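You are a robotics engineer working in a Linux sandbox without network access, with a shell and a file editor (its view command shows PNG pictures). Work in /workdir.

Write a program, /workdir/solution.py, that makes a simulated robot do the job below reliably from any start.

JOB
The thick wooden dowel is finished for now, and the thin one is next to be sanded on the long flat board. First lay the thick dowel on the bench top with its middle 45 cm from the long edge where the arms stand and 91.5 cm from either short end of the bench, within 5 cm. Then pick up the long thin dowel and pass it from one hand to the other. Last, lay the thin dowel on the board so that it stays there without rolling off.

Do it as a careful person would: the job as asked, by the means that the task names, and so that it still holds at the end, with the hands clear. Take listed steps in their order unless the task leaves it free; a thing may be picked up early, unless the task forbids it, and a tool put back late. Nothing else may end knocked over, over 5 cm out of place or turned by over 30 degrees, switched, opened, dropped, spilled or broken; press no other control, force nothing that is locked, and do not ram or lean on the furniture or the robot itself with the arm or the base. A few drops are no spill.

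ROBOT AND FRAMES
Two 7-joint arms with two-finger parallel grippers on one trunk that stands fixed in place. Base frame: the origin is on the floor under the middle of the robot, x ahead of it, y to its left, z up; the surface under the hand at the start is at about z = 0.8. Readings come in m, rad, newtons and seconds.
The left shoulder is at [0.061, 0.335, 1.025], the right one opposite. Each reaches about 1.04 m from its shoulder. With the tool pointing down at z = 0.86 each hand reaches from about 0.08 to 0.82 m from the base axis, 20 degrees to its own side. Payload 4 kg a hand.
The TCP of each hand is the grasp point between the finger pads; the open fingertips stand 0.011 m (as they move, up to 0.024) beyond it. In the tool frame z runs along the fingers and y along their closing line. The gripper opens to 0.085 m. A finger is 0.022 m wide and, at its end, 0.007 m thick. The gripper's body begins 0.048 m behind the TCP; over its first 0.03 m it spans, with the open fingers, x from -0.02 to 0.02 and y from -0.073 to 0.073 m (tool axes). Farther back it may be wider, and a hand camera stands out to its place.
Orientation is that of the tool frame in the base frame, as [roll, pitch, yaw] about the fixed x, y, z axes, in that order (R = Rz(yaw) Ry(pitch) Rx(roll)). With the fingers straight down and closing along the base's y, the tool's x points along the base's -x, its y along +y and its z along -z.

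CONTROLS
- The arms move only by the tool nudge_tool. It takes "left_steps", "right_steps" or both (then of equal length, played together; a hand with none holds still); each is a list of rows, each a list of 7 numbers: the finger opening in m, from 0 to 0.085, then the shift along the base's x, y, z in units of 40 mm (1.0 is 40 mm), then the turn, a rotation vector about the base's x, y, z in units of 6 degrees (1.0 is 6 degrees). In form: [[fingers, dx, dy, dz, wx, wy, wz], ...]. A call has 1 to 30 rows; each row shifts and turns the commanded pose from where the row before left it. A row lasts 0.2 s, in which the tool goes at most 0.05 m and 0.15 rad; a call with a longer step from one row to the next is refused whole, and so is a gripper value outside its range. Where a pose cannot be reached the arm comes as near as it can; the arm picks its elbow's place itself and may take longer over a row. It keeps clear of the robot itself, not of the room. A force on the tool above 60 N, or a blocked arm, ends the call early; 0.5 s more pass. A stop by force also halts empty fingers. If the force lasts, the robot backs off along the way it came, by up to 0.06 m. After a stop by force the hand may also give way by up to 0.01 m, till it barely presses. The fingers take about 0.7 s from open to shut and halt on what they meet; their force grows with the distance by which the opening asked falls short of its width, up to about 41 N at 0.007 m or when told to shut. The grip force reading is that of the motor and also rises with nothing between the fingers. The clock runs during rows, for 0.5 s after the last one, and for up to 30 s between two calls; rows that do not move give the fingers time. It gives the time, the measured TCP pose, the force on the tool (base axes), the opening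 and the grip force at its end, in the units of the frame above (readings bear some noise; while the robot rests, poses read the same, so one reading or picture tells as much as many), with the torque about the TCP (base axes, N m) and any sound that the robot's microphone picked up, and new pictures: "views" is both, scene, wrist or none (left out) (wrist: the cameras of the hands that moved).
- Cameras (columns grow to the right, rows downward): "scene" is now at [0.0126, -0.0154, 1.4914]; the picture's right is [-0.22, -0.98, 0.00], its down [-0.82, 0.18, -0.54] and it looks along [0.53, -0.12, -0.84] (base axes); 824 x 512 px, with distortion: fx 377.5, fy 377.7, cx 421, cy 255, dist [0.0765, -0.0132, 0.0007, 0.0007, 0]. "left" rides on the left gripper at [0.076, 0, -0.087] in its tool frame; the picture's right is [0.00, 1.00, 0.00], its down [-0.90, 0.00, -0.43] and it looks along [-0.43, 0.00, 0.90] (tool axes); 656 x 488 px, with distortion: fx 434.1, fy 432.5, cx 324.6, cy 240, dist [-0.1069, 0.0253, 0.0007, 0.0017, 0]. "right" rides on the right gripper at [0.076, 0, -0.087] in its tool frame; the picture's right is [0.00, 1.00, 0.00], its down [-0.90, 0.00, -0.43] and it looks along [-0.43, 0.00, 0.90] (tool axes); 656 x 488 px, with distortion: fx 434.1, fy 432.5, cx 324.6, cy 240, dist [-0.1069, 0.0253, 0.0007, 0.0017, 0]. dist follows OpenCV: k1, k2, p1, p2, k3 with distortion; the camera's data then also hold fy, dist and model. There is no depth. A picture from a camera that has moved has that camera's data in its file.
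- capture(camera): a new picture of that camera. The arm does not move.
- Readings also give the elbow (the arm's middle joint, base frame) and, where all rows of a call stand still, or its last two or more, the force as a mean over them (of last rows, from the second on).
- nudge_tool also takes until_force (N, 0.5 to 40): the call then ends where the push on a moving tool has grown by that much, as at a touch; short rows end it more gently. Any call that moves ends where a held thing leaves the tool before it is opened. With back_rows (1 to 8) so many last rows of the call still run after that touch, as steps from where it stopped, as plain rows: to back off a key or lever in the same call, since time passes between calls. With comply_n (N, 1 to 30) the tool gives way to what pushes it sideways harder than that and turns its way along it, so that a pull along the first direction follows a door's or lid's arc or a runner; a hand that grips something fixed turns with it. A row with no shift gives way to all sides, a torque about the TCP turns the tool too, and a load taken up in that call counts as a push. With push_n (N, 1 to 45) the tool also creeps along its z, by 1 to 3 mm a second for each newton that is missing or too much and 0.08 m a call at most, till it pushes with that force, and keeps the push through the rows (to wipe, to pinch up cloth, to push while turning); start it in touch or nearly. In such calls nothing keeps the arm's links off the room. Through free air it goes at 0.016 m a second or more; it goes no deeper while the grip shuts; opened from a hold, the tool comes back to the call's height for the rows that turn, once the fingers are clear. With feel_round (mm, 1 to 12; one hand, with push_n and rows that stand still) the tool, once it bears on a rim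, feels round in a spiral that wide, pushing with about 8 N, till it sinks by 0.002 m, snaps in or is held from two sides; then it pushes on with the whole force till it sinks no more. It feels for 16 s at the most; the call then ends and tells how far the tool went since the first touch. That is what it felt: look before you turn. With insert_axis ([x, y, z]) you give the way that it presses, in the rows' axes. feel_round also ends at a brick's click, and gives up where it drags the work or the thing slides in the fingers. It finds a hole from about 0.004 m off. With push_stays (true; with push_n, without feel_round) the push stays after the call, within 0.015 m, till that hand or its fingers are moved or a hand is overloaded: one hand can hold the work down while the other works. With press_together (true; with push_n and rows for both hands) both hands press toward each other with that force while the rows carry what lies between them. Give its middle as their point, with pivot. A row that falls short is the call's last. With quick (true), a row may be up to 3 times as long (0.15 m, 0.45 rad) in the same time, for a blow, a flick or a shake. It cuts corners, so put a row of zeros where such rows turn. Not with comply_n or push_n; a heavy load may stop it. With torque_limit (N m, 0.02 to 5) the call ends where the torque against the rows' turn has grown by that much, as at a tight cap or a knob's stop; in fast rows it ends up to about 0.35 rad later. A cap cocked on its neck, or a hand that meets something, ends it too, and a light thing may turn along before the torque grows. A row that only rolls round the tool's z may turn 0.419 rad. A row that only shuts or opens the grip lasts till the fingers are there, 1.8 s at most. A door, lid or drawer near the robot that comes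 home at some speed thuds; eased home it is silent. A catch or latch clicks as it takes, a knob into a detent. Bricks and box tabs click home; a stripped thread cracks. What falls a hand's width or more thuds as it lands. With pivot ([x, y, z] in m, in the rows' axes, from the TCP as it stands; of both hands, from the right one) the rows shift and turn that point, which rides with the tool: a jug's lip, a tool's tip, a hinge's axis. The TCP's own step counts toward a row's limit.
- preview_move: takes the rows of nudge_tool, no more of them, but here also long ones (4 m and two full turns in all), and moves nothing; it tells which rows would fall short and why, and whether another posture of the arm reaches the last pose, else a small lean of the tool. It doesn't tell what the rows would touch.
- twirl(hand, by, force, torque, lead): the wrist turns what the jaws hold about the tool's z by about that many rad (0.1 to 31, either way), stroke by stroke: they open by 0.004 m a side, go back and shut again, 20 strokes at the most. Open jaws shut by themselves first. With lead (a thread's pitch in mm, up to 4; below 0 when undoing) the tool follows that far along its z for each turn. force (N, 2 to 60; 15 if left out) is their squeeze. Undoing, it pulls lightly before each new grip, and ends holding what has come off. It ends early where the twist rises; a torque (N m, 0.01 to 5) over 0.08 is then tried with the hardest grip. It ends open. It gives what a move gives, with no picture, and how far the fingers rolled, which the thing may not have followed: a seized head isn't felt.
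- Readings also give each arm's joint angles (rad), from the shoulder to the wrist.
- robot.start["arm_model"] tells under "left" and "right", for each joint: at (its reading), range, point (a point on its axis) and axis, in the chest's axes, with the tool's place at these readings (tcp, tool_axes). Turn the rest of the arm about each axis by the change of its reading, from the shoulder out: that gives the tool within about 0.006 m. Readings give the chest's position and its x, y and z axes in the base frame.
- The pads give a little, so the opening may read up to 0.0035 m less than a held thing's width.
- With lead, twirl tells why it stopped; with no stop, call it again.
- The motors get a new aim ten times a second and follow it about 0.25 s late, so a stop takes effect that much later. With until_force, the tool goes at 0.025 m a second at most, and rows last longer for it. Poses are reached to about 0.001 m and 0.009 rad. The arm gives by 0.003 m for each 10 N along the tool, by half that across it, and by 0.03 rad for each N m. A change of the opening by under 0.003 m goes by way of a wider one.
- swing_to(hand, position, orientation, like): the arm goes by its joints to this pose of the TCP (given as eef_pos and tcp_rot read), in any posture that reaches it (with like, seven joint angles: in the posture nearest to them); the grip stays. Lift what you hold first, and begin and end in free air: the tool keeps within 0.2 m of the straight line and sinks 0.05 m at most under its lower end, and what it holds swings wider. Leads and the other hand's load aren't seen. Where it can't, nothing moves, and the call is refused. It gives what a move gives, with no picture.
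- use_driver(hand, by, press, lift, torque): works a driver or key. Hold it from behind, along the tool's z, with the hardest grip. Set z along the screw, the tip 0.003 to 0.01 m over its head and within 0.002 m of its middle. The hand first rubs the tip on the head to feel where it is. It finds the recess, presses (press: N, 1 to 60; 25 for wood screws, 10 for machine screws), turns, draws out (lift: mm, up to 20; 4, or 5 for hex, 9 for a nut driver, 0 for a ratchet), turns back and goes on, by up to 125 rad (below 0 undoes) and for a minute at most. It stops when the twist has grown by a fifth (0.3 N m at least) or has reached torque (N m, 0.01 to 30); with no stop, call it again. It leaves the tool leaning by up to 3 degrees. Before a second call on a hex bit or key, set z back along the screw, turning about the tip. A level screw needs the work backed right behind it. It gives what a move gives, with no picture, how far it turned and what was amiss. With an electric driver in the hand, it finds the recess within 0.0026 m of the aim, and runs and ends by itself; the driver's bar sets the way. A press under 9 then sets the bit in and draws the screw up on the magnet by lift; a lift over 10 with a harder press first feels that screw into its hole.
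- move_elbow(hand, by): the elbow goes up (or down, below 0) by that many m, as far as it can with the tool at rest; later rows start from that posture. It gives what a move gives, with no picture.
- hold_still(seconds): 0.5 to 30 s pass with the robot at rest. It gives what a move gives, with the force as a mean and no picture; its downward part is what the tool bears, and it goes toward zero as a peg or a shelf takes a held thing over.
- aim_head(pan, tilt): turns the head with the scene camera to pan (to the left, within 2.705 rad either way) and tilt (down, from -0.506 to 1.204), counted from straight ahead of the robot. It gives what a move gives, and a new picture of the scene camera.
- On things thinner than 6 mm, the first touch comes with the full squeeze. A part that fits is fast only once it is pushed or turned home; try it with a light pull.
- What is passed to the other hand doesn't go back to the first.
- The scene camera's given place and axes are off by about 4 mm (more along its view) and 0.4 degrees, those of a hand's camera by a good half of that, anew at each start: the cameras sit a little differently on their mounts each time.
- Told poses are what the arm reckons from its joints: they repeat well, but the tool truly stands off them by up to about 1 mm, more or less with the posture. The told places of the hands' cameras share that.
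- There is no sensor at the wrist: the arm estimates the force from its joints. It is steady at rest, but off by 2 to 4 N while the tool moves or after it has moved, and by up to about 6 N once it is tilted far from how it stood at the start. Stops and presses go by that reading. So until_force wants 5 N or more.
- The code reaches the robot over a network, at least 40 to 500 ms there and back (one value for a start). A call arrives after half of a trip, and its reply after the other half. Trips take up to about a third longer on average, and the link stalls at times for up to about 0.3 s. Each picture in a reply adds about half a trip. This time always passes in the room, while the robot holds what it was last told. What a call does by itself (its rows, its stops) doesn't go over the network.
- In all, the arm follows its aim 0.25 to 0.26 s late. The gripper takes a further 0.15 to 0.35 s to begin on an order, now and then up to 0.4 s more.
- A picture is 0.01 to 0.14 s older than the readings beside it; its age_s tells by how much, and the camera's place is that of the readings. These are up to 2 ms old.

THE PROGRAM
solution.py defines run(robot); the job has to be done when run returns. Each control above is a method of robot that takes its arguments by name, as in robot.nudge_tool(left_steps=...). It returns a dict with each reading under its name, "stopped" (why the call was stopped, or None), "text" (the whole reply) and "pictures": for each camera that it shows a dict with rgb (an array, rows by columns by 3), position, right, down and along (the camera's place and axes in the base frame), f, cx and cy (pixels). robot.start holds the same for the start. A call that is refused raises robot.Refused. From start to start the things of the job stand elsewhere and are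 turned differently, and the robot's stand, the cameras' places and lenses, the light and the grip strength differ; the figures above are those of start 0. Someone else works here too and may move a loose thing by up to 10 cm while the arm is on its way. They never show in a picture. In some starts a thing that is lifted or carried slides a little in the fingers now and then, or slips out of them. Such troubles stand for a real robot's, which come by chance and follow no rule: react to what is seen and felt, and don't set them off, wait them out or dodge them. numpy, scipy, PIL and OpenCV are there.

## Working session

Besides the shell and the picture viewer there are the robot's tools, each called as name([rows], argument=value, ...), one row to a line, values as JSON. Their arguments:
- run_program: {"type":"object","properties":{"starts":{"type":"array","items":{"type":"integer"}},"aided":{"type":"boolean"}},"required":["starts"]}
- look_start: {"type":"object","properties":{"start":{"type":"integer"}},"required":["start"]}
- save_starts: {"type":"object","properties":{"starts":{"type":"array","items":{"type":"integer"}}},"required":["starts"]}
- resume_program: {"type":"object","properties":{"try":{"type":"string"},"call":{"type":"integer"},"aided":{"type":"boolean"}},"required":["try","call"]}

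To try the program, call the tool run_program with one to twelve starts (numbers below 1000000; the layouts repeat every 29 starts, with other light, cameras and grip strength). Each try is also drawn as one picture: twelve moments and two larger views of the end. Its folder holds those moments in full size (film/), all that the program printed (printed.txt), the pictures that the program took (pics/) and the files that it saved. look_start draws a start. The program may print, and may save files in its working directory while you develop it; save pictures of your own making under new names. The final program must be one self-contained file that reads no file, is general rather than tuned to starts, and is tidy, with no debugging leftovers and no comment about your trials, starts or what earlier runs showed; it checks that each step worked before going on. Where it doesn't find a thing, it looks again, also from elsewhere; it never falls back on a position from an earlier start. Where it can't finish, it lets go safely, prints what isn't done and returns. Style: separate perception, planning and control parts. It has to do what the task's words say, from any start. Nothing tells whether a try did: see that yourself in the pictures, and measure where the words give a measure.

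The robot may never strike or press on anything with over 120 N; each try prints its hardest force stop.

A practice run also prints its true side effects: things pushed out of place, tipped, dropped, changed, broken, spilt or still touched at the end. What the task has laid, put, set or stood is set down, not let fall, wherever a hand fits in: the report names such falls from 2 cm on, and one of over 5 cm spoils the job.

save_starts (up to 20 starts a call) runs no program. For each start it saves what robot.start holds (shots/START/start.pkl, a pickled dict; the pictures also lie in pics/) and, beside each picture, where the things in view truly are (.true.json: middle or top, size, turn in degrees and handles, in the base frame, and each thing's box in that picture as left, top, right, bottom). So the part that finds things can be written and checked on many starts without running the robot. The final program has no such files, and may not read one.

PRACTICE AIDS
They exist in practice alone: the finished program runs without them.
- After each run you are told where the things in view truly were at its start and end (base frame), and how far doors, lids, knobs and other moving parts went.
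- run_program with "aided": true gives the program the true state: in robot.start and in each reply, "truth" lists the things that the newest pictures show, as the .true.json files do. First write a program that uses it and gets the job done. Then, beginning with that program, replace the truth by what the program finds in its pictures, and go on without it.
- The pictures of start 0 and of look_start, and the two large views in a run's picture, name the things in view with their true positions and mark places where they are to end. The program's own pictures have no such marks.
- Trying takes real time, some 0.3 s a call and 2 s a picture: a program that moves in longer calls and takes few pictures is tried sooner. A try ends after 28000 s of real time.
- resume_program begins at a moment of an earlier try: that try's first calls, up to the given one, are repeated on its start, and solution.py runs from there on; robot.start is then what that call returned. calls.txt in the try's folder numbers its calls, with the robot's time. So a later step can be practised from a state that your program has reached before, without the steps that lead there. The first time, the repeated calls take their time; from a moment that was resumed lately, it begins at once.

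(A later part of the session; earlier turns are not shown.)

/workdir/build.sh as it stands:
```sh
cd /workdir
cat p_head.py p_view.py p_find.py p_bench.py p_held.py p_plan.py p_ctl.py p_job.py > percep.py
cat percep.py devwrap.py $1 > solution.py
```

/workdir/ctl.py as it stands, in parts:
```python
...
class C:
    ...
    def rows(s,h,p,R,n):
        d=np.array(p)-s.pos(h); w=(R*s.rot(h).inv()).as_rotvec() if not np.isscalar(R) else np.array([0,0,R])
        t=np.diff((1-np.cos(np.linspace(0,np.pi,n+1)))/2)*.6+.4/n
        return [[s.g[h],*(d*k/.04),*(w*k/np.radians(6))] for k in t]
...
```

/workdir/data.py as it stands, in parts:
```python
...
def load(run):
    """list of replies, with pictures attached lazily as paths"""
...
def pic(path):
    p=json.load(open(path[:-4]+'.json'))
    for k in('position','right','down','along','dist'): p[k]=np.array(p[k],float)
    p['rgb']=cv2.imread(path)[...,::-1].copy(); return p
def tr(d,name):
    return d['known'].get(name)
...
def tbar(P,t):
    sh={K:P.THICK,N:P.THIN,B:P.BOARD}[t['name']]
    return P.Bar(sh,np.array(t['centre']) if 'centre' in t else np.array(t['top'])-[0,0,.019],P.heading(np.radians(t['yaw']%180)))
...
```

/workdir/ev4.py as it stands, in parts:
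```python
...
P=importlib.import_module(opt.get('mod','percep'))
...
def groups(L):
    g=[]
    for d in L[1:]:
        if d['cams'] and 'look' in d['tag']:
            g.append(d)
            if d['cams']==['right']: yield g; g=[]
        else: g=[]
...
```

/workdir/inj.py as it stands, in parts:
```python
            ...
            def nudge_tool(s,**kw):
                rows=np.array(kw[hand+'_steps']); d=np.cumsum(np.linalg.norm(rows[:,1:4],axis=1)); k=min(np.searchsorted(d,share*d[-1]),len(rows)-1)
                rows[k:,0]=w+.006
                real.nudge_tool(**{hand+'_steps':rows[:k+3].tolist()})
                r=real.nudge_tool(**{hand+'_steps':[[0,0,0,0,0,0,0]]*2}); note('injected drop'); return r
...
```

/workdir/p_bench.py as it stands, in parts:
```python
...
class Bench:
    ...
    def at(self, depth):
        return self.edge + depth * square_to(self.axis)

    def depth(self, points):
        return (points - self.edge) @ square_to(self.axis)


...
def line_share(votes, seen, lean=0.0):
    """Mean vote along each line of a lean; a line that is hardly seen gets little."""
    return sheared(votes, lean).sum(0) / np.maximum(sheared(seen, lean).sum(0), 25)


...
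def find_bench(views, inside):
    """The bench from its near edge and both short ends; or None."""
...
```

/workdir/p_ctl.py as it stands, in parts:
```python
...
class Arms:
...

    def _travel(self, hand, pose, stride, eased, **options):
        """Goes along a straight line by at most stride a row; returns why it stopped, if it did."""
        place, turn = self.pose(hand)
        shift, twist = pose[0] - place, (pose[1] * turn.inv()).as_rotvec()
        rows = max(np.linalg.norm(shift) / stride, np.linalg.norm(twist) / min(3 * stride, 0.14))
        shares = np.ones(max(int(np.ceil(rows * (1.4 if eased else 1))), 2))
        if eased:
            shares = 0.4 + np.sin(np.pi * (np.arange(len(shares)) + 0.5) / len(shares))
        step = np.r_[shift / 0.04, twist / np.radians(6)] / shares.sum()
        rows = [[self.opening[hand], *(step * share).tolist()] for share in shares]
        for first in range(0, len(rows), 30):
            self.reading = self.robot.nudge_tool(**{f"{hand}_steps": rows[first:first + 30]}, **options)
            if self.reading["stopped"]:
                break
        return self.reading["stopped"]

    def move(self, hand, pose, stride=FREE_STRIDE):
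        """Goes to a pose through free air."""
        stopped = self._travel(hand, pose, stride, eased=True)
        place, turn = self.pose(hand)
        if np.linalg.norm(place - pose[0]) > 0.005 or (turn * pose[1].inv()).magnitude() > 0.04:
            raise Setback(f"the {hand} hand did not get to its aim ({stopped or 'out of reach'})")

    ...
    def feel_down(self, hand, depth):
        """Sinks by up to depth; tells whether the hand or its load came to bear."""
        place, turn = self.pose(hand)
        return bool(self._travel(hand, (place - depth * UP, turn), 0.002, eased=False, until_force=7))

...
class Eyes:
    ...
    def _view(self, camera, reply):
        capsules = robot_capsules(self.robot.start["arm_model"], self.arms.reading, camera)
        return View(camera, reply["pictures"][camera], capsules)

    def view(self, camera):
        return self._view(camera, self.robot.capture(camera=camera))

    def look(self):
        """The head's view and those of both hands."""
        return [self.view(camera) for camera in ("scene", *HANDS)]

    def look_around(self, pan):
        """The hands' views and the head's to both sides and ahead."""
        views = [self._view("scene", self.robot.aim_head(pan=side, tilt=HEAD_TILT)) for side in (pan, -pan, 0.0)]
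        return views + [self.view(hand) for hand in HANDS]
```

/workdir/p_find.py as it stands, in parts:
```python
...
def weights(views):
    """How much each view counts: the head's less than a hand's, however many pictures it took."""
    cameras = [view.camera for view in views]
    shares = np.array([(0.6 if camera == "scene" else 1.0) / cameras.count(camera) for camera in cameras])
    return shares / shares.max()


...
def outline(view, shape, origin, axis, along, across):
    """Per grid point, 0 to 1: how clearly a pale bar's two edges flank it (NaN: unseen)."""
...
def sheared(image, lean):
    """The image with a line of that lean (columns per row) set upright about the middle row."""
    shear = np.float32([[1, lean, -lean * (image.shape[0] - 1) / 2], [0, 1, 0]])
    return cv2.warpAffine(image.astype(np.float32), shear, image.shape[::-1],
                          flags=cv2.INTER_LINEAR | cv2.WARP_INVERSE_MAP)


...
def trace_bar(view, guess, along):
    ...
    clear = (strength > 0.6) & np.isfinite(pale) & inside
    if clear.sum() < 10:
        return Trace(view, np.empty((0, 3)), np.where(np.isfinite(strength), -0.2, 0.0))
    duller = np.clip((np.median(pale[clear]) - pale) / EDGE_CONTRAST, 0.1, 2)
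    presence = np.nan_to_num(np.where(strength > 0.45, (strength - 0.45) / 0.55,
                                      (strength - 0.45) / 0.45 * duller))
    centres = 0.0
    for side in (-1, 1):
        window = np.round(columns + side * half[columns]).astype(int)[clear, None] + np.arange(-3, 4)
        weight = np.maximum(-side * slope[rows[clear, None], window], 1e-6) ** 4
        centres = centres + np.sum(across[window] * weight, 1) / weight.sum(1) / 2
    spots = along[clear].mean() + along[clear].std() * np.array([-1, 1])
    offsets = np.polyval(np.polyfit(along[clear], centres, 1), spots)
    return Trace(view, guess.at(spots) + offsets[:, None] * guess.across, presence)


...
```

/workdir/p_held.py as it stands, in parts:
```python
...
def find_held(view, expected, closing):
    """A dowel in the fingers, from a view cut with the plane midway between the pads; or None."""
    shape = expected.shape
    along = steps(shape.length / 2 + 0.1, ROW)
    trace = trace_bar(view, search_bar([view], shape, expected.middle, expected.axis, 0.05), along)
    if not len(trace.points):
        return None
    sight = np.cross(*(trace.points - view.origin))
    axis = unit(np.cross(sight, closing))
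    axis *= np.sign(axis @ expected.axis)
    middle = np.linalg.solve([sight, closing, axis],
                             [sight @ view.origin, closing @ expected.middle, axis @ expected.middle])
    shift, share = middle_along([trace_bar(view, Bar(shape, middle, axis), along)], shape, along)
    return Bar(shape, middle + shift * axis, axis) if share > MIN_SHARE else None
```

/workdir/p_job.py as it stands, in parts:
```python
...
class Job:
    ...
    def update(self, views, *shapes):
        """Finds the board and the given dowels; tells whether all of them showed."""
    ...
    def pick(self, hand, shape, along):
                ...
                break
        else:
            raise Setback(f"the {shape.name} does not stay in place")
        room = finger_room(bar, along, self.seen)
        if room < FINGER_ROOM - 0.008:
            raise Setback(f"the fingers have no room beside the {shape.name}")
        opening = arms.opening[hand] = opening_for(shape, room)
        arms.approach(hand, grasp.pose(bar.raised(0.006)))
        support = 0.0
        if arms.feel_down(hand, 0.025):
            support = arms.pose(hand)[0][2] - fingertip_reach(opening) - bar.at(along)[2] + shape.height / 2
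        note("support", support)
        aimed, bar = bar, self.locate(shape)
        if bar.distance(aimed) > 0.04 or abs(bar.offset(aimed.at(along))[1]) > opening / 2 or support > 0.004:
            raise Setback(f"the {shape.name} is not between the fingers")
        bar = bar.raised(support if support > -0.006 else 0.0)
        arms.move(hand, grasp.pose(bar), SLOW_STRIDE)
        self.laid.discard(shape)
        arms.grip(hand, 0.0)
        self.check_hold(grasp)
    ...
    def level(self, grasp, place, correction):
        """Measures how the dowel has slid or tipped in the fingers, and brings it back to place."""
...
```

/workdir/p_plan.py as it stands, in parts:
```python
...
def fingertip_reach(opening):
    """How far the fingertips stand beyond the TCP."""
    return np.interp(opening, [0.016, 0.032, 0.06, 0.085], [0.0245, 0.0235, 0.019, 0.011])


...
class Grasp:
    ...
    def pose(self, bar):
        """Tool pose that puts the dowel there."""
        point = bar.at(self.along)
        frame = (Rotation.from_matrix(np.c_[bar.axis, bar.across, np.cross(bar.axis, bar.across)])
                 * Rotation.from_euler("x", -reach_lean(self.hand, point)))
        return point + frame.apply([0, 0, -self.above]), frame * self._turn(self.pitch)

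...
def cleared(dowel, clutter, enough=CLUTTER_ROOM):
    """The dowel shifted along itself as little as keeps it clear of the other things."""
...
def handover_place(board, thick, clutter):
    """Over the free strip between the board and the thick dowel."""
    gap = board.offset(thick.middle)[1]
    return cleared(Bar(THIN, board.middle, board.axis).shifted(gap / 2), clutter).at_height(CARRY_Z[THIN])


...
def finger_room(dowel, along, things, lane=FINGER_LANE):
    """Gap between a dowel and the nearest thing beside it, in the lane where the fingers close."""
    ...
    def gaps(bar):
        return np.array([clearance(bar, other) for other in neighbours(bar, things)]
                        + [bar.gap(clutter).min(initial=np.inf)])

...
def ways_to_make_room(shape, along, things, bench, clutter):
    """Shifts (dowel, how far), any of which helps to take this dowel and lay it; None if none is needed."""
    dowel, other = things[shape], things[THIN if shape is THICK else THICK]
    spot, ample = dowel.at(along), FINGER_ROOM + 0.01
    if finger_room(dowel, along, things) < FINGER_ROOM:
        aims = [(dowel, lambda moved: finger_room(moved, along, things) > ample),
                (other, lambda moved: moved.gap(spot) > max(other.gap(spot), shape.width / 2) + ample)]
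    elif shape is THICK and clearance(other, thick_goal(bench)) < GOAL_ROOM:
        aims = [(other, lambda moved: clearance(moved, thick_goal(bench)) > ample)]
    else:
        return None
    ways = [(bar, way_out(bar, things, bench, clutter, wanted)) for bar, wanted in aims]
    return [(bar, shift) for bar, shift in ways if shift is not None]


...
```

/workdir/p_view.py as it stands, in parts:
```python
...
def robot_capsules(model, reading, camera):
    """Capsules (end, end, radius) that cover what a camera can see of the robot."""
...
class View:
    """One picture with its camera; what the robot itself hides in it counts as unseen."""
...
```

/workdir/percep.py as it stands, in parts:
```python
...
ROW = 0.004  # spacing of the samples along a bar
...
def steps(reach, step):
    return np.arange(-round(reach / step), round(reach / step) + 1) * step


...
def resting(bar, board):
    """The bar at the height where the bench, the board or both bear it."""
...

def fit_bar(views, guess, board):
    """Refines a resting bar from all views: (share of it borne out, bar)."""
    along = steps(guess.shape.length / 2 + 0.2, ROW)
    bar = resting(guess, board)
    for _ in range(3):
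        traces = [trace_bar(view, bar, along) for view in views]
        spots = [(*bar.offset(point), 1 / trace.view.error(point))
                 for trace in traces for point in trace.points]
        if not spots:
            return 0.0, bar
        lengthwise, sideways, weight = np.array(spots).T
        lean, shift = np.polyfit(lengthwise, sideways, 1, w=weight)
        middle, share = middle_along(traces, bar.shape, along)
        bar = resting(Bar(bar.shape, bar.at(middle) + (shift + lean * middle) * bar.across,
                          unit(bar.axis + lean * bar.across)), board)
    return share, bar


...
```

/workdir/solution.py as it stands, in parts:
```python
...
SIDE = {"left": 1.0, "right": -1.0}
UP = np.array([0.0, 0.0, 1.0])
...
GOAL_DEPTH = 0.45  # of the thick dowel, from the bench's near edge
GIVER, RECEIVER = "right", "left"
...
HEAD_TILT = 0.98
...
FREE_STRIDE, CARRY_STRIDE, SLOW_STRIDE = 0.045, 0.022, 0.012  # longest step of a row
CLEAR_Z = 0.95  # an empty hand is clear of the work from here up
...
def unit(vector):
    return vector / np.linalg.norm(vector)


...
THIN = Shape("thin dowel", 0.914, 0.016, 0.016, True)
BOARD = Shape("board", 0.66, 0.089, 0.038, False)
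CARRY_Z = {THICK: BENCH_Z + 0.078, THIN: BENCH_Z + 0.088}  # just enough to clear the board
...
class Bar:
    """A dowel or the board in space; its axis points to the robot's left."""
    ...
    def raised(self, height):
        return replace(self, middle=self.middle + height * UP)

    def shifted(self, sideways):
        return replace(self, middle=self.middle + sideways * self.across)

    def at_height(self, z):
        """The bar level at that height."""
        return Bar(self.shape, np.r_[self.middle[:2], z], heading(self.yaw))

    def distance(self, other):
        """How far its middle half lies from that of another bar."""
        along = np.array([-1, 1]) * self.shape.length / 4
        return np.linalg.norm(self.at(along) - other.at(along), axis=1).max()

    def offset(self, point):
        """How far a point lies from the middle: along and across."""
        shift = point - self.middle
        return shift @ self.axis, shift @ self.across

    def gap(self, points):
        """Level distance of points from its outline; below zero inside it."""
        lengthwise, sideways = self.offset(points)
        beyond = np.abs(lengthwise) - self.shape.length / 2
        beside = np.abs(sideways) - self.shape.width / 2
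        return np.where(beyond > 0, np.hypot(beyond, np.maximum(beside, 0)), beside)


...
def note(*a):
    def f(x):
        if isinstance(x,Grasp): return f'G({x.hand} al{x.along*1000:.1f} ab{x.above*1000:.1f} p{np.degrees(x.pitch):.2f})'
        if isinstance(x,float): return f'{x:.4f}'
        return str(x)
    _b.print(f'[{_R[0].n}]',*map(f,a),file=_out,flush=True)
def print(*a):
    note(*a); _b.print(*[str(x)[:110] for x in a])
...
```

View /workdir/v/a.png

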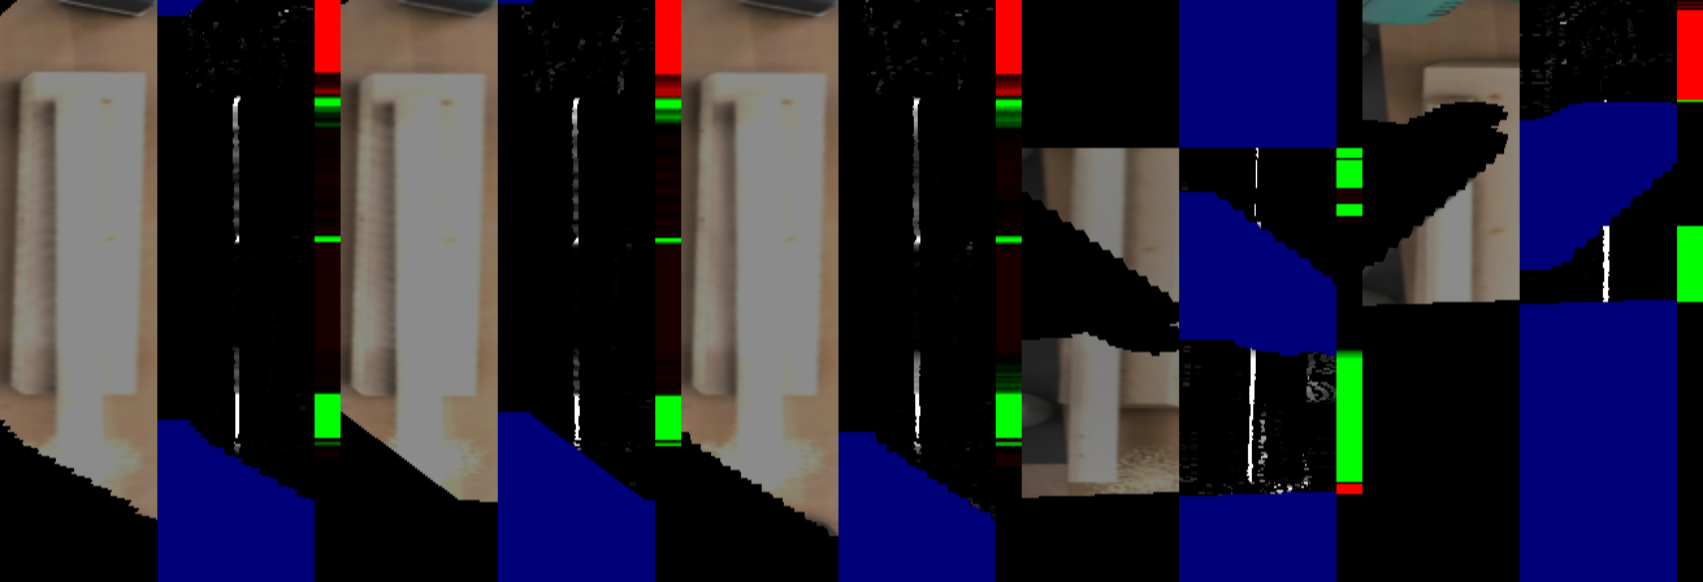

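```bash
cd /workdir && python - <<'E'
def sub(f,a,b):
    s=open(f).read(); assert s.count(a)==1,(f,a,s.count(a)); open(f,'w').write(s.replace(a,b))
sub('p_find.py','''def fit_bar(views, guess, board):
    """Refines a resting bar from all views: (share of it borne out, bar)."""
    along = steps(guess.shape.length / 2 + 0.2, ROW)
    bar = resting(guess, board)
''','''def fit_bar(views, bar, board):
    """Refines a guess at a resting bar from all views: (share of it borne out, bar)."""
    along = steps(bar.shape.length / 2 + 0.2, ROW)
''')
sub('ev4.py',"if d['cams'] and 'look' in d['tag']:","if d['cams'] and 'look' in d['tag'] and 'level' not in d['tag']:")
E
sh build.sh; cp percep.py pv_b.py; R=$(ls -d runs/00[6-9]_* runs/015_* runs/016_* runs/017_* | grep -v 016_start12); (for g in "1.25 1.25" "0.55 0.55" "1.25 0.7" "1.5 1.5"; do set -- $g; echo "== gains $g"; python ev4.py mod=pv_b first=1 gs=$1 gh=$2 low=.33 $R | cut -c1-170; done; echo "== all"; python ev4.py mod=pv_b low=.33 $R | cut -c1-170) > reg.txt 2>&1; cat reg.txt
```

```text
Still running in the background as job /tmp/bash_jobs.1000/164457e97bb6 (pid 6550).
```

```bash
cd /workdir && cat reg.txt
```

```text
== gains 1.25 1.25
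backer board top 50 share pct0,5,50 [0.86 0.87 0.96] abs err 50 [3.9 1.1 0.  0.2] 95 [6.2 3.2 0.  0.5] max [8.1 3.9 0.  0.6]
thick four-spot dowel 50 share pct0,5,50 [0.42 0.64 0.83] abs err 50 [5.  1.5 0.  0.5] 95 [10.7  3.3  0.   0.9] max [14.1  4.9  0.   1.2]
thin dowel 50 share pct0,5,50 [0.9  0.92 0.96] abs err 50 [3.  1.3 0.  0.3] 95 [7.2 3.4 0.  0.5] max [9.9 5.  0.  0.7]
113 s
== gains 0.55 0.55
backer board top 50 share pct0,5,50 [0.86 0.88 0.96] abs err 50 [2.2 1.1 0.  0.2] 95 [6.2 3.2 0.  0.5] max [8.1 3.9 0.  0.6]
thick four-spot dowel 50 share pct0,5,50 [0.68 0.75 0.86] abs err 50 [4.4 1.4 0.  0.5] 95 [9.4 3.3 0.  0.9] max [14.1  4.7  0.   0.9]
thin dowel 50 share pct0,5,50 [0.9  0.92 0.96] abs err 50 [3.5 1.2 0.  0.3] 95 [7.4 3.2 0.  0.6] max [9.9 4.9 0.  0.7]
101 s
== gains 1.25 0.7
backer board top 50 share pct0,5,50 [0.87 0.88 0.96] abs err 50 [3.  1.1 0.  0.2] 95 [6.3 3.3 0.  0.5] max [8.1 3.9 0.  0.6]
thick four-spot dowel 50 share pct0,5,50 [0.58 0.67 0.82] abs err 50 [4.4 1.5 0.  0.5] 95 [10.6  3.2  0.   0.9] max [14.1  4.7  0.   1.1]
thin dowel 50 share pct0,5,50 [0.9  0.92 0.96] abs err 50 [3.  1.2 0.  0.3] 95 [7.4 3.2 0.  0.5] max [9.9 4.9 0.  0.7]
114 s
== gains 1.5 1.5
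008_start59 9 review/survey/look_around/view thick [-1, 0, 0, 0, 0]
009_start3 9 review/survey/look_around/view thick [0.48, 51.8, 0.58, 0.0, 1.17]
015_start211 9 review/survey/look_around/view thick [0.72, 29.27, -1.99, 0.0, 0.15]
015_start259 9 review/survey/look_around/view thick [-1, 0, 0, 0, 0]
017_start3 9 review/survey/look_around/view thick [0.49, 51.8, 0.78, 0.0, 1.25]
backer board top 50 share pct0,5,50 [0.78 0.86 0.96] abs err 50 [4.  1.2 0.  0.2] 95 [7.2 3.1 0.  0.6] max [8.1 4.2 0.  0.7]
thick four-spot dowel 50 share pct0,5,50 [-1.    0.33  0.65] abs err 50 [5.1 1.5 0.  0.5] 95 [24.2  3.4  0.   1.2] max [51.8  5.   0.   1.3]
thin dowel 50 share pct0,5,50 [0.84 0.92 0.96] abs err 50 [3.7 1.3 0.  0.3] 95 [6.8 3.6 0.  0.6] max [8.  5.1 0.  0.8]
149 s
== all
006_start15 18 ce/lay_thick/pick/locate/look/view backe [0.47, 2.01, 8.65, 0.0, -0.73]
007_start53 13 ce/lay_thick/pick/locate/look/view backe [0.57, 0.0, 7.31, 0.0, 0.11]
016_start13 18 ce/lay_thick/pick/locate/look/view backe [0.73, -2.01, 7.86, 0.0, -1.55]
017_start12 18 ce/lay_thick/pick/locate/look/view backe [0.57, 1.98, 7.74, 0.0, -1.17]
017_start12 85 ce/lay_thick/pick/locate/look/view backe [0.65, 6.0, 7.32, 0.0, -1.44]
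017_start3 97 ce/lay_thick/pick/locate/look/view backe [0.6, 6.0, 7.73, 0.0, -0.97]
backer board top 768 share pct0,5,50 [0.45 0.51 0.85] abs err 50 [4.  1.8 0.  0.2] 95 [8.  4.6 0.  0.8] max [12.   8.6  0.   2. ]
thick four-spot dowel 371 share pct0,5,50 [0.34 0.58 0.86] abs err 50 [4.  1.  0.  0.4] 95 [9.8 3.3 0.  0.9] max [14.1  5.5  0.   1.5]
thin dowel 460 share pct0,5,50 [0.74 0.83 0.93] abs err 50 [3.9 1.1 0.  0.3] 95 [8.  3.2 0.  0.7] max [18.3  5.2  0.   1.1]
1009 s
```

```bash
cd /workdir && python - <<'E'
def sub(f,a,b):
    s=open(f).read(); assert s.count(a)==1,(f,a,s.count(a)); open(f,'w').write(s.replace(a,b))
sub('p_find.py','''        window = np.round(columns + side * half[columns]).astype(int)[clear, None] + np.arange(-3, 4)
''','''        edge = np.round(columns + side * half[columns]).astype(int)
        window = np.clip(edge[clear, None] + np.arange(-3, 4), 0, len(across) - 1)
''')
E
cat > final.sh <<'E'
cd /workdir
cat p_head.py p_view.py p_find.py p_bench.py p_held.py p_plan.py p_ctl.py p_job.py | grep -v '^ *note(' > solution.py
E
sh build.sh; sh final.sh; python - <<'E'
import ast,re,collections
s=open('/workdir/solution.py').read(); t=ast.parse(s)
print(len(s.splitlines()),'lines; longest',max(map(len,s.splitlines())))
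for i,l in enumerate(s.splitlines(),1):
    if len(l)>105: print(i,len(l),l.strip()[:70])
w=collections.Counter(re.findall(r'[A-Za-z_]\w*',s))
defs=[n.name for n in ast.walk(t) if isinstance(n,(ast.FunctionDef,ast.ClassDef))]+[n.id for n in ast.walk(t) if isinstance(n,ast.Name) and isinstance(n.ctx,ast.Store)]+[a.asname or a.name for n in ast.walk(t) if isinstance(n,(ast.Import,ast.ImportFrom)) for a in n.names]
print('unused',{d for d in defs if w[d]<2})
print([x for x in ('truth','note','open(','pickle','json','start 0') if x in s])
print('blank runs',re.findall(r'\n{4,}',s), [m.group(0) for m in re.finditer(r'[^\n]\n{1,2}(?:def|class|@data|# ---)[^\n]*',s) if not m.group(0).startswith((')\nclass','n\n\n','g\n\n','l\n\n','b\n\n'))])
E
```

```text
1073 lines; longest 117
198 107 return (0.002 + 0.004 * np.linalg.norm(point - self.origin)) * (2 if s
246 106 shares = np.array([(0.6 if camera == "scene" else 1.0) / cameras.count
273 110 edge, ground = (np.clip(np.round(columns + side * (half + beyond / ste
379 109 return Bar(bar.shape, level.middle + (height + bar.shape.height / 2) *
400 106 """The bar as it rests, sought near an earlier place and, if in doubt,
457 108 score = np.array([uniform_filter1d(line_share(*kinds[0], lean * 3) * l
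576 107 return Bar(self.shape, pose[0] + frame.apply([-self.along, 0, self.abo
617 106 return cleared(Bar(THIN, board.middle, board.axis).shifted(gap / 2), c
676 108 """Shifts (dowel, how far), any of which helps to take this dowel and 
775 109 self._travel(hand, (place - turn.apply([0, 0, CLEAR_Z - place[2]]), tu
821 113 views = [self._view("scene", self.robot.aim_head(pan=side, tilt=HEAD_T
853 108 if not (self.update(self.eyes.look(), *dowels) or self.update(self.eye
889 108 support = arms.pose(hand)[0][2] - fingertip_reach(opening) - bar.at(al
891 110 if bar.distance(aimed) > 0.04 or abs(bar.offset(aimed.at(along))[1]) >
989 117 arms.move(RECEIVER, replace(receiver, along=receiver.along + SIDE[RECE
unused {'run'}
[]
blank runs [] []
```

```bash
cd /workdir && awk 'length>100 {print FILENAME":"FNR": "$0}' p_head.py p_view.py p_find.py p_bench.py p_held.py p_plan.py p_ctl.py p_job.py
```

```text
p_view.py:58:         return (0.002 + 0.004 * np.linalg.norm(point - self.origin)) * (2 if self.camera == "scene" else 1)
p_view.py:72:             share = np.clip((ray_a * ray_link - a @ link) / (link @ link - ray_link ** 2 + 1e-9), 0, 1)
p_find.py:15:     shares = np.array([(0.6 if camera == "scene" else 1.0) / cameras.count(camera) for camera in cameras])
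p_find.py:42:         edge, ground = (np.clip(np.round(columns + side * (half + beyond / step)), 0, columns[-1]).astype(int)
p_find.py:90:     strength, pale, slope, half = outline(view, guess.shape, guess.middle, guess.axis, along, across)
p_find.py:97:     score = np.array([uniform_filter1d(sheared(votes, lean * ROW / 0.001).sum(0), 5) for lean in leans])
p_find.py:123:     presence = np.dot(weights([trace.view for trace in traces]), [trace.presence for trace in traces])
p_find.py:148:     return Bar(bar.shape, level.middle + (height + bar.shape.height / 2) * UP, unit(level.axis + slope * UP))
p_find.py:169:     """The bar as it rests, sought near an earlier place and, if in doubt, all over the bench; or None."""
p_bench.py:17:     """Votes that a mix of the colours steps up at each grid point, and how many views could tell."""
p_bench.py:44:     score = np.array([uniform_filter1d(line_share(*kinds[0], lean * 3) * line_share(*kinds[1], lean * 3), 5)
p_bench.py:68:     score = np.where(np.abs(left - right) < 0.045, np.minimum.outer(*shares) + np.add.outer(*shares), 0)
p_held.py:24:                              [sight @ view.origin, closing @ expected.middle, axis @ expected.middle])
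p_plan.py:47:         return Bar(self.shape, pose[0] + frame.apply([-self.along, 0, self.above]), frame.apply([1, 0, 0]))
p_plan.py:76:     return [detour for detour, place in zip(detours, straight) if detour.distance(place) > 0.008] + [end]
p_plan.py:88:     return cleared(Bar(THIN, board.middle, board.axis).shifted(gap / 2), clutter).at_height(CARRY_Z[THIN])
p_plan.py:138:             if np.any(gaps(moved) < least) or not 0.05 < bench.depth(moved.middle) < GOAL_DEPTH + 0.07:
p_plan.py:147:     """Shifts (dowel, how far), any of which helps to take this dowel and lay it; None if none is needed."""
p_plan.py:152:                 (other, lambda moved: moved.gap(spot) > max(other.gap(spot), shape.width / 2) + ample)]
p_plan.py:170:     return abs(lengthwise[1]) < BOARD.length / 4 and np.all(np.abs(sideways) < BOARD.width / 2 - 0.015)
p_ctl.py:37:             self.reading = self.robot.nudge_tool(**{f"{hand}_steps": rows[first:first + 30]}, **options)
p_ctl.py:58:         return bool(self._travel(hand, (place - depth * UP, turn), 0.002, eased=False, until_force=7))
p_ctl.py:62:         self.reading = self.robot.nudge_tool(**{f"{hand}_steps": [[opening, 0, 0, 0, 0, 0, 0]] * rows})
p_ctl.py:65:         """Opens a little first, so that a round thing comes to rest between the fingers, then rises."""
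p_ctl.py:76:                 self._travel(hand, (place - turn.apply([0, 0, CLEAR_Z - place[2]]), turn), 0.015, eased=True)
p_ctl.py:100:             self._travel(hand, (target, Rotation.from_euler("xyz", angles)), FREE_STRIDE, eased=True)
p_ctl.py:122:         views = [self._view("scene", self.robot.aim_head(pan=side, tilt=HEAD_TILT)) for side in (pan, -pan, 0.0)]
p_job.py:31:         if not (self.update(self.eyes.look(), *dowels) or self.update(self.eyes.look_around(0.3), *dowels)):
p_job.py:67:             support = arms.pose(hand)[0][2] - fingertip_reach(opening) - bar.at(along)[2] + shape.height / 2
p_job.py:70:         if bar.distance(aimed) > 0.04 or abs(bar.offset(aimed.at(along))[1]) > opening / 2 or support > 0.004:
p_job.py:133:         """Draws a dowel sideways over the bench, in the first of these ways that a hand can take."""
p_job.py:169:         arms.move(RECEIVER, replace(receiver, along=receiver.along + SIDE[RECEIVER] * 0.04).pose(place.raised(0.06)))
```

```bash
cd /workdir && mkdir -p old2 && cp p_*.py old2/ && python - <<'E'
def sub(f,a,b):
    s=open(f).read(); assert s.count(a)==1,(f,a,s.count(a)); open(f,'w').write(s.replace(a,b))
sub('p_view.py','''        return (0.002 + 0.004 * np.linalg.norm(point - self.origin)) * (2 if self.camera == "scene" else 1)
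''','''        looseness = 2 if self.camera == "scene" else 1
        return looseness * (0.002 + 0.004 * np.linalg.norm(point - self.origin))
''')
sub('p_view.py','''            share = np.clip((ray_a * ray_link - a @ link) / (link @ link - ray_link ** 2 + 1e-9), 0, 1)
''','''            share = (ray_a * ray_link - a @ link) / (link @ link - ray_link ** 2 + 1e-9)
            share = np.clip(share, 0, 1)
''')
sub('p_find.py','''    shares = np.array([(0.6 if camera == "scene" else 1.0) / cameras.count(camera) for camera in cameras])
''','''    shares = np.array([(0.6 if camera == "scene" else 1.0) / cameras.count(camera)
                       for camera in cameras])
''')
sub('p_find.py','''        edge, ground = (np.clip(np.round(columns + side * (half + beyond / step)), 0, columns[-1]).astype(int)
                        for beyond in (0.0, 0.005))
''','''        spots = [columns + side * (half + beyond / step) for beyond in (0.0, 0.005)]
        edge, ground = np.clip(np.round(spots), 0, columns[-1]).astype(int)
''')
sub('p_find.py','''    strength, pale, slope, half = outline(view, guess.shape, guess.middle, guess.axis, along, across)
''','''    strength, pale, slope, half = outline(
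        view, guess.shape, guess.middle, guess.axis, along, across)
''')
sub('p_find.py','''    score = np.array([uniform_filter1d(sheared(votes, lean * ROW / 0.001).sum(0), 5) for lean in leans])
''','''    score = uniform_filter1d([sheared(votes, lean * ROW / 0.001).sum(0) for lean in leans], 5)
''')
sub('p_find.py','''    presence = np.dot(weights([trace.view for trace in traces]), [trace.presence for trace in traces])
''','''    presence = weights([trace.view for trace in traces]) @ [trace.presence for trace in traces]
''')
sub('p_find.py','''    return Bar(bar.shape, level.middle + (height + bar.shape.height / 2) * UP, unit(level.axis + slope * UP))
''','''    middle = level.middle + (height + bar.shape.height / 2) * UP
    return Bar(bar.shape, middle, unit(level.axis + slope * UP))
''')
sub('p_find.py','"""The bar as it rests, sought near an earlier place and, if in doubt, all over the bench; or None."""','"""The resting bar, sought where it last lay and, if in doubt, all over the bench; or None."""')
sub('p_bench.py','"""Votes that a mix of the colours steps up at each grid point, and how many views could tell."""','"""Votes that a mix of the colours steps up at each grid point, and how many views see it."""')
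sub('p_bench.py','''    score = np.array([uniform_filter1d(line_share(*kinds[0], lean * 3) * line_share(*kinds[1], lean * 3), 5)
                      for lean in leans])
''','''    score = uniform_filter1d([line_share(*kinds[0], lean * 3) * line_share(*kinds[1], lean * 3)
                              for lean in leans], 5)
''')
sub('p_bench.py','''    score = np.where(np.abs(left - right) < 0.045, np.minimum.outer(*shares) + np.add.outer(*shares), 0)
''','''    score = np.minimum.outer(*shares) + np.add.outer(*shares)
    score[np.abs(left - right) > 0.044] = 0
''')
sub('p_held.py','''    middle = np.linalg.solve([sight, closing, axis],
                             [sight @ view.origin, closing @ expected.middle, axis @ expected.middle])
''','''    planes = [sight @ view.origin, closing @ expected.middle, axis @ expected.middle]
    middle = np.linalg.solve([sight, closing, axis], planes)
''')
sub('p_plan.py','''        return Bar(self.shape, pose[0] + frame.apply([-self.along, 0, self.above]), frame.apply([1, 0, 0]))
''','''        middle = pose[0] + frame.apply([-self.along, 0, self.above])
        return Bar(self.shape, middle, frame.apply([1, 0, 0]))
''')
sub('p_plan.py','''    return [detour for detour, place in zip(detours, straight) if detour.distance(place) > 0.008] + [end]
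''','''    return [way for way, place in zip(detours, straight) if way.distance(place) > 0.008] + [end]
''')
sub('p_plan.py','''    gap = board.offset(thick.middle)[1]
    return cleared(Bar(THIN, board.middle, board.axis).shifted(gap / 2), clutter).at_height(CARRY_Z[THIN])
''','''    midway = Bar(THIN, board.middle, board.axis).shifted(board.offset(thick.middle)[1] / 2)
    return cleared(midway, clutter).at_height(CARRY_Z[THIN])
''')
sub('p_plan.py','''            if np.any(gaps(moved) < least) or not 0.05 < bench.depth(moved.middle) < GOAL_DEPTH + 0.07:
''','''            in_reach = 0.05 < bench.depth(moved.middle) < GOAL_DEPTH + 0.07
            if not in_reach or np.any(gaps(moved) < least):
''')
sub('p_plan.py','"""Shifts (dowel, how far), any of which helps to take this dowel and lay it; None if none is needed."""','"""Shifts (dowel, how far) that each help to take and lay this dowel; None if none is needed."""')
sub('p_plan.py','''        aims = [(dowel, lambda moved: finger_room(moved, along, things) > ample),
                (other, lambda moved: moved.gap(spot) > max(other.gap(spot), shape.width / 2) + ample)]
''','''        present = max(other.gap(spot), shape.width / 2)
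        aims = [(dowel, lambda moved: finger_room(moved, along, things) > ample),
                (other, lambda moved: moved.gap(spot) > present + ample)]
''')
sub('p_plan.py','''    return abs(lengthwise[1]) < BOARD.length / 4 and np.all(np.abs(sideways) < BOARD.width / 2 - 0.015)
''','''    return (abs(lengthwise[1]) < BOARD.length / 4
            and np.all(np.abs(sideways) < BOARD.width / 2 - 0.015))
''')
sub('p_ctl.py','''    def _travel(self, hand, pose, stride, eased, **options):
''','''    def _nudge(self, hand, rows, **options):
        self.reading = self.robot.nudge_tool(**{f"{hand}_steps": rows}, **options)

    def _travel(self, hand, pose, stride, eased, **options):
''')
sub('p_ctl.py','''            self.reading = self.robot.nudge_tool(**{f"{hand}_steps": rows[first:first + 30]}, **options)
''','''            self._nudge(hand, rows[first:first + 30], **options)
''')
sub('p_ctl.py','''        return bool(self._travel(hand, (place - depth * UP, turn), 0.002, eased=False, until_force=7))
''','''        lowest = (place - depth * UP, turn)
        return bool(self._travel(hand, lowest, 0.002, eased=False, until_force=7))
''')
sub('p_ctl.py','''        self.reading = self.robot.nudge_tool(**{f"{hand}_steps": [[opening, 0, 0, 0, 0, 0, 0]] * rows})
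''','''        self._nudge(hand, [[opening, 0, 0, 0, 0, 0, 0]] * rows)
''')
sub('p_ctl.py','"""Opens a little first, so that a round thing comes to rest between the fingers, then rises."""','"""Opens a little first, so that a round thing settles between the fingers, then rises."""')
sub('p_ctl.py','''                self._travel(hand, (place - turn.apply([0, 0, CLEAR_Z - place[2]]), turn), 0.015, eased=True)
''','''                clear = place - turn.apply([0, 0, CLEAR_Z - place[2]])
                self._travel(hand, (clear, turn), 0.015, eased=True)
''')
sub('p_ctl.py','''            self._travel(hand, (target, Rotation.from_euler("xyz", angles)), FREE_STRIDE, eased=True)
''','''            turn = Rotation.from_euler("xyz", angles)
            self._travel(hand, (target, turn), FREE_STRIDE, eased=True)
''')
sub('p_ctl.py','''        views = [self._view("scene", self.robot.aim_head(pan=side, tilt=HEAD_TILT)) for side in (pan, -pan, 0.0)]
''','''        views = [self._view("scene", self.robot.aim_head(pan=side, tilt=HEAD_TILT))
                 for side in (pan, -pan, 0.0)]
''')
sub('p_job.py','''        if not (self.update(self.eyes.look(), *dowels) or self.update(self.eyes.look_around(0.3), *dowels)):
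''','''        if not (self.update(self.eyes.look(), *dowels)
                or self.update(self.eyes.look_around(0.3), *dowels)):
''')
sub('p_job.py','''        support = 0.0
        if arms.feel_down(hand, 0.025):
            support = arms.pose(hand)[0][2] - fingertip_reach(opening) - bar.at(along)[2] + shape.height / 2
''','''        support = 0.0  # how much higher than supposed the fingertips find what bears the dowel
        if arms.feel_down(hand, 0.025):
            tips = arms.pose(hand)[0][2] - fingertip_reach(opening)
            support = tips - (bar.at(along)[2] - shape.height / 2)
''')
sub('p_job.py','''        if bar.distance(aimed) > 0.04 or abs(bar.offset(aimed.at(along))[1]) > opening / 2 or support > 0.004:
''','''        aside = abs(bar.offset(aimed.at(along))[1])
        if bar.distance(aimed) > 0.04 or aside > opening / 2 or support > 0.004:
''')
sub('p_job.py','"""Draws a dowel sideways over the bench, in the first of these ways that a hand can take."""','"""Draws a dowel sideways over the bench, in the first of these ways that has a grasp."""')
sub('p_job.py','''        arms.move(RECEIVER, replace(receiver, along=receiver.along + SIDE[RECEIVER] * 0.04).pose(place.raised(0.06)))
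''','''        waiting = replace(receiver, along=receiver.along + SIDE[RECEIVER] * 0.04)
        arms.move(RECEIVER, waiting.pose(place.raised(0.06)))
''')
E
sh build.sh; sh final.sh; awk 'length>100 {print FNR": "$0}' solution.py; python ev4.py first=1 runs/017_start* | cut -c1-170; python - <<'E'
import sys; sys.path.insert(0,'/workdir')
import os; os.chdir('/workdir')
import solution as P, numpy as np
from data import *
import glob
for run in sorted(glob.glob('runs/015_*')+glob.glob('runs/017_*')):
    L=load(run); g=[d for d in L[1:10] if d['cams'] and 'look' in d['tag']]
    V=[P.View(d['cams'][0],pic(d['paths'][d['cams'][0]]),P.robot_capsules(L[0]['arm_model'],d['state'],d['cams'][0])) for d in g]
    b=P.find_bench(V,tbar(P,tr(L[0],B)).middle); t=[x for x in L[0]['truth'] if x['name']=='bench top'][0]['top']
    print(((b.at(.45)-t)[:2]*1000-[160,0]).round(1),end=' ')
E
```

```text
backer board top 8 share pct0,5,50 [0.87 0.88 0.96] abs err 50 [3.  1.4 0.  0.2] 95 [5.5 3.1 0.  0.4] max [6.2 3.3 0.  0.5]
thick four-spot dowel 8 share pct0,5,50 [0.65 0.71 0.91] abs err 50 [3.  1.5 0.  0.4] 95 [11.3  2.5  0.   0.8] max [14.1  2.6  0.   0.9]
thin dowel 8 share pct0,5,50 [0.9  0.9  0.95] abs err 50 [2.7 1.7 0.  0.2] 95 [5.7 3.9 0.  0.6] max [6.  4.3 0.  0.6]
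20 s
[-1.  -1.7] [-0.9 16.2] [ 3. 15.] [5. 8.] [1.  4.3] [-1.5  9.2] [ 1.  13.2] [-5.2  0.7] [-5. -6.] [-3.  10.2] [-1.2  5.2] [1.  8.7] [ 3. -7.] [-1.8 -8. ] [-1.  13.5] [-4.5  9.2] [-1.  -3.2] [-3.  10.5] 
```

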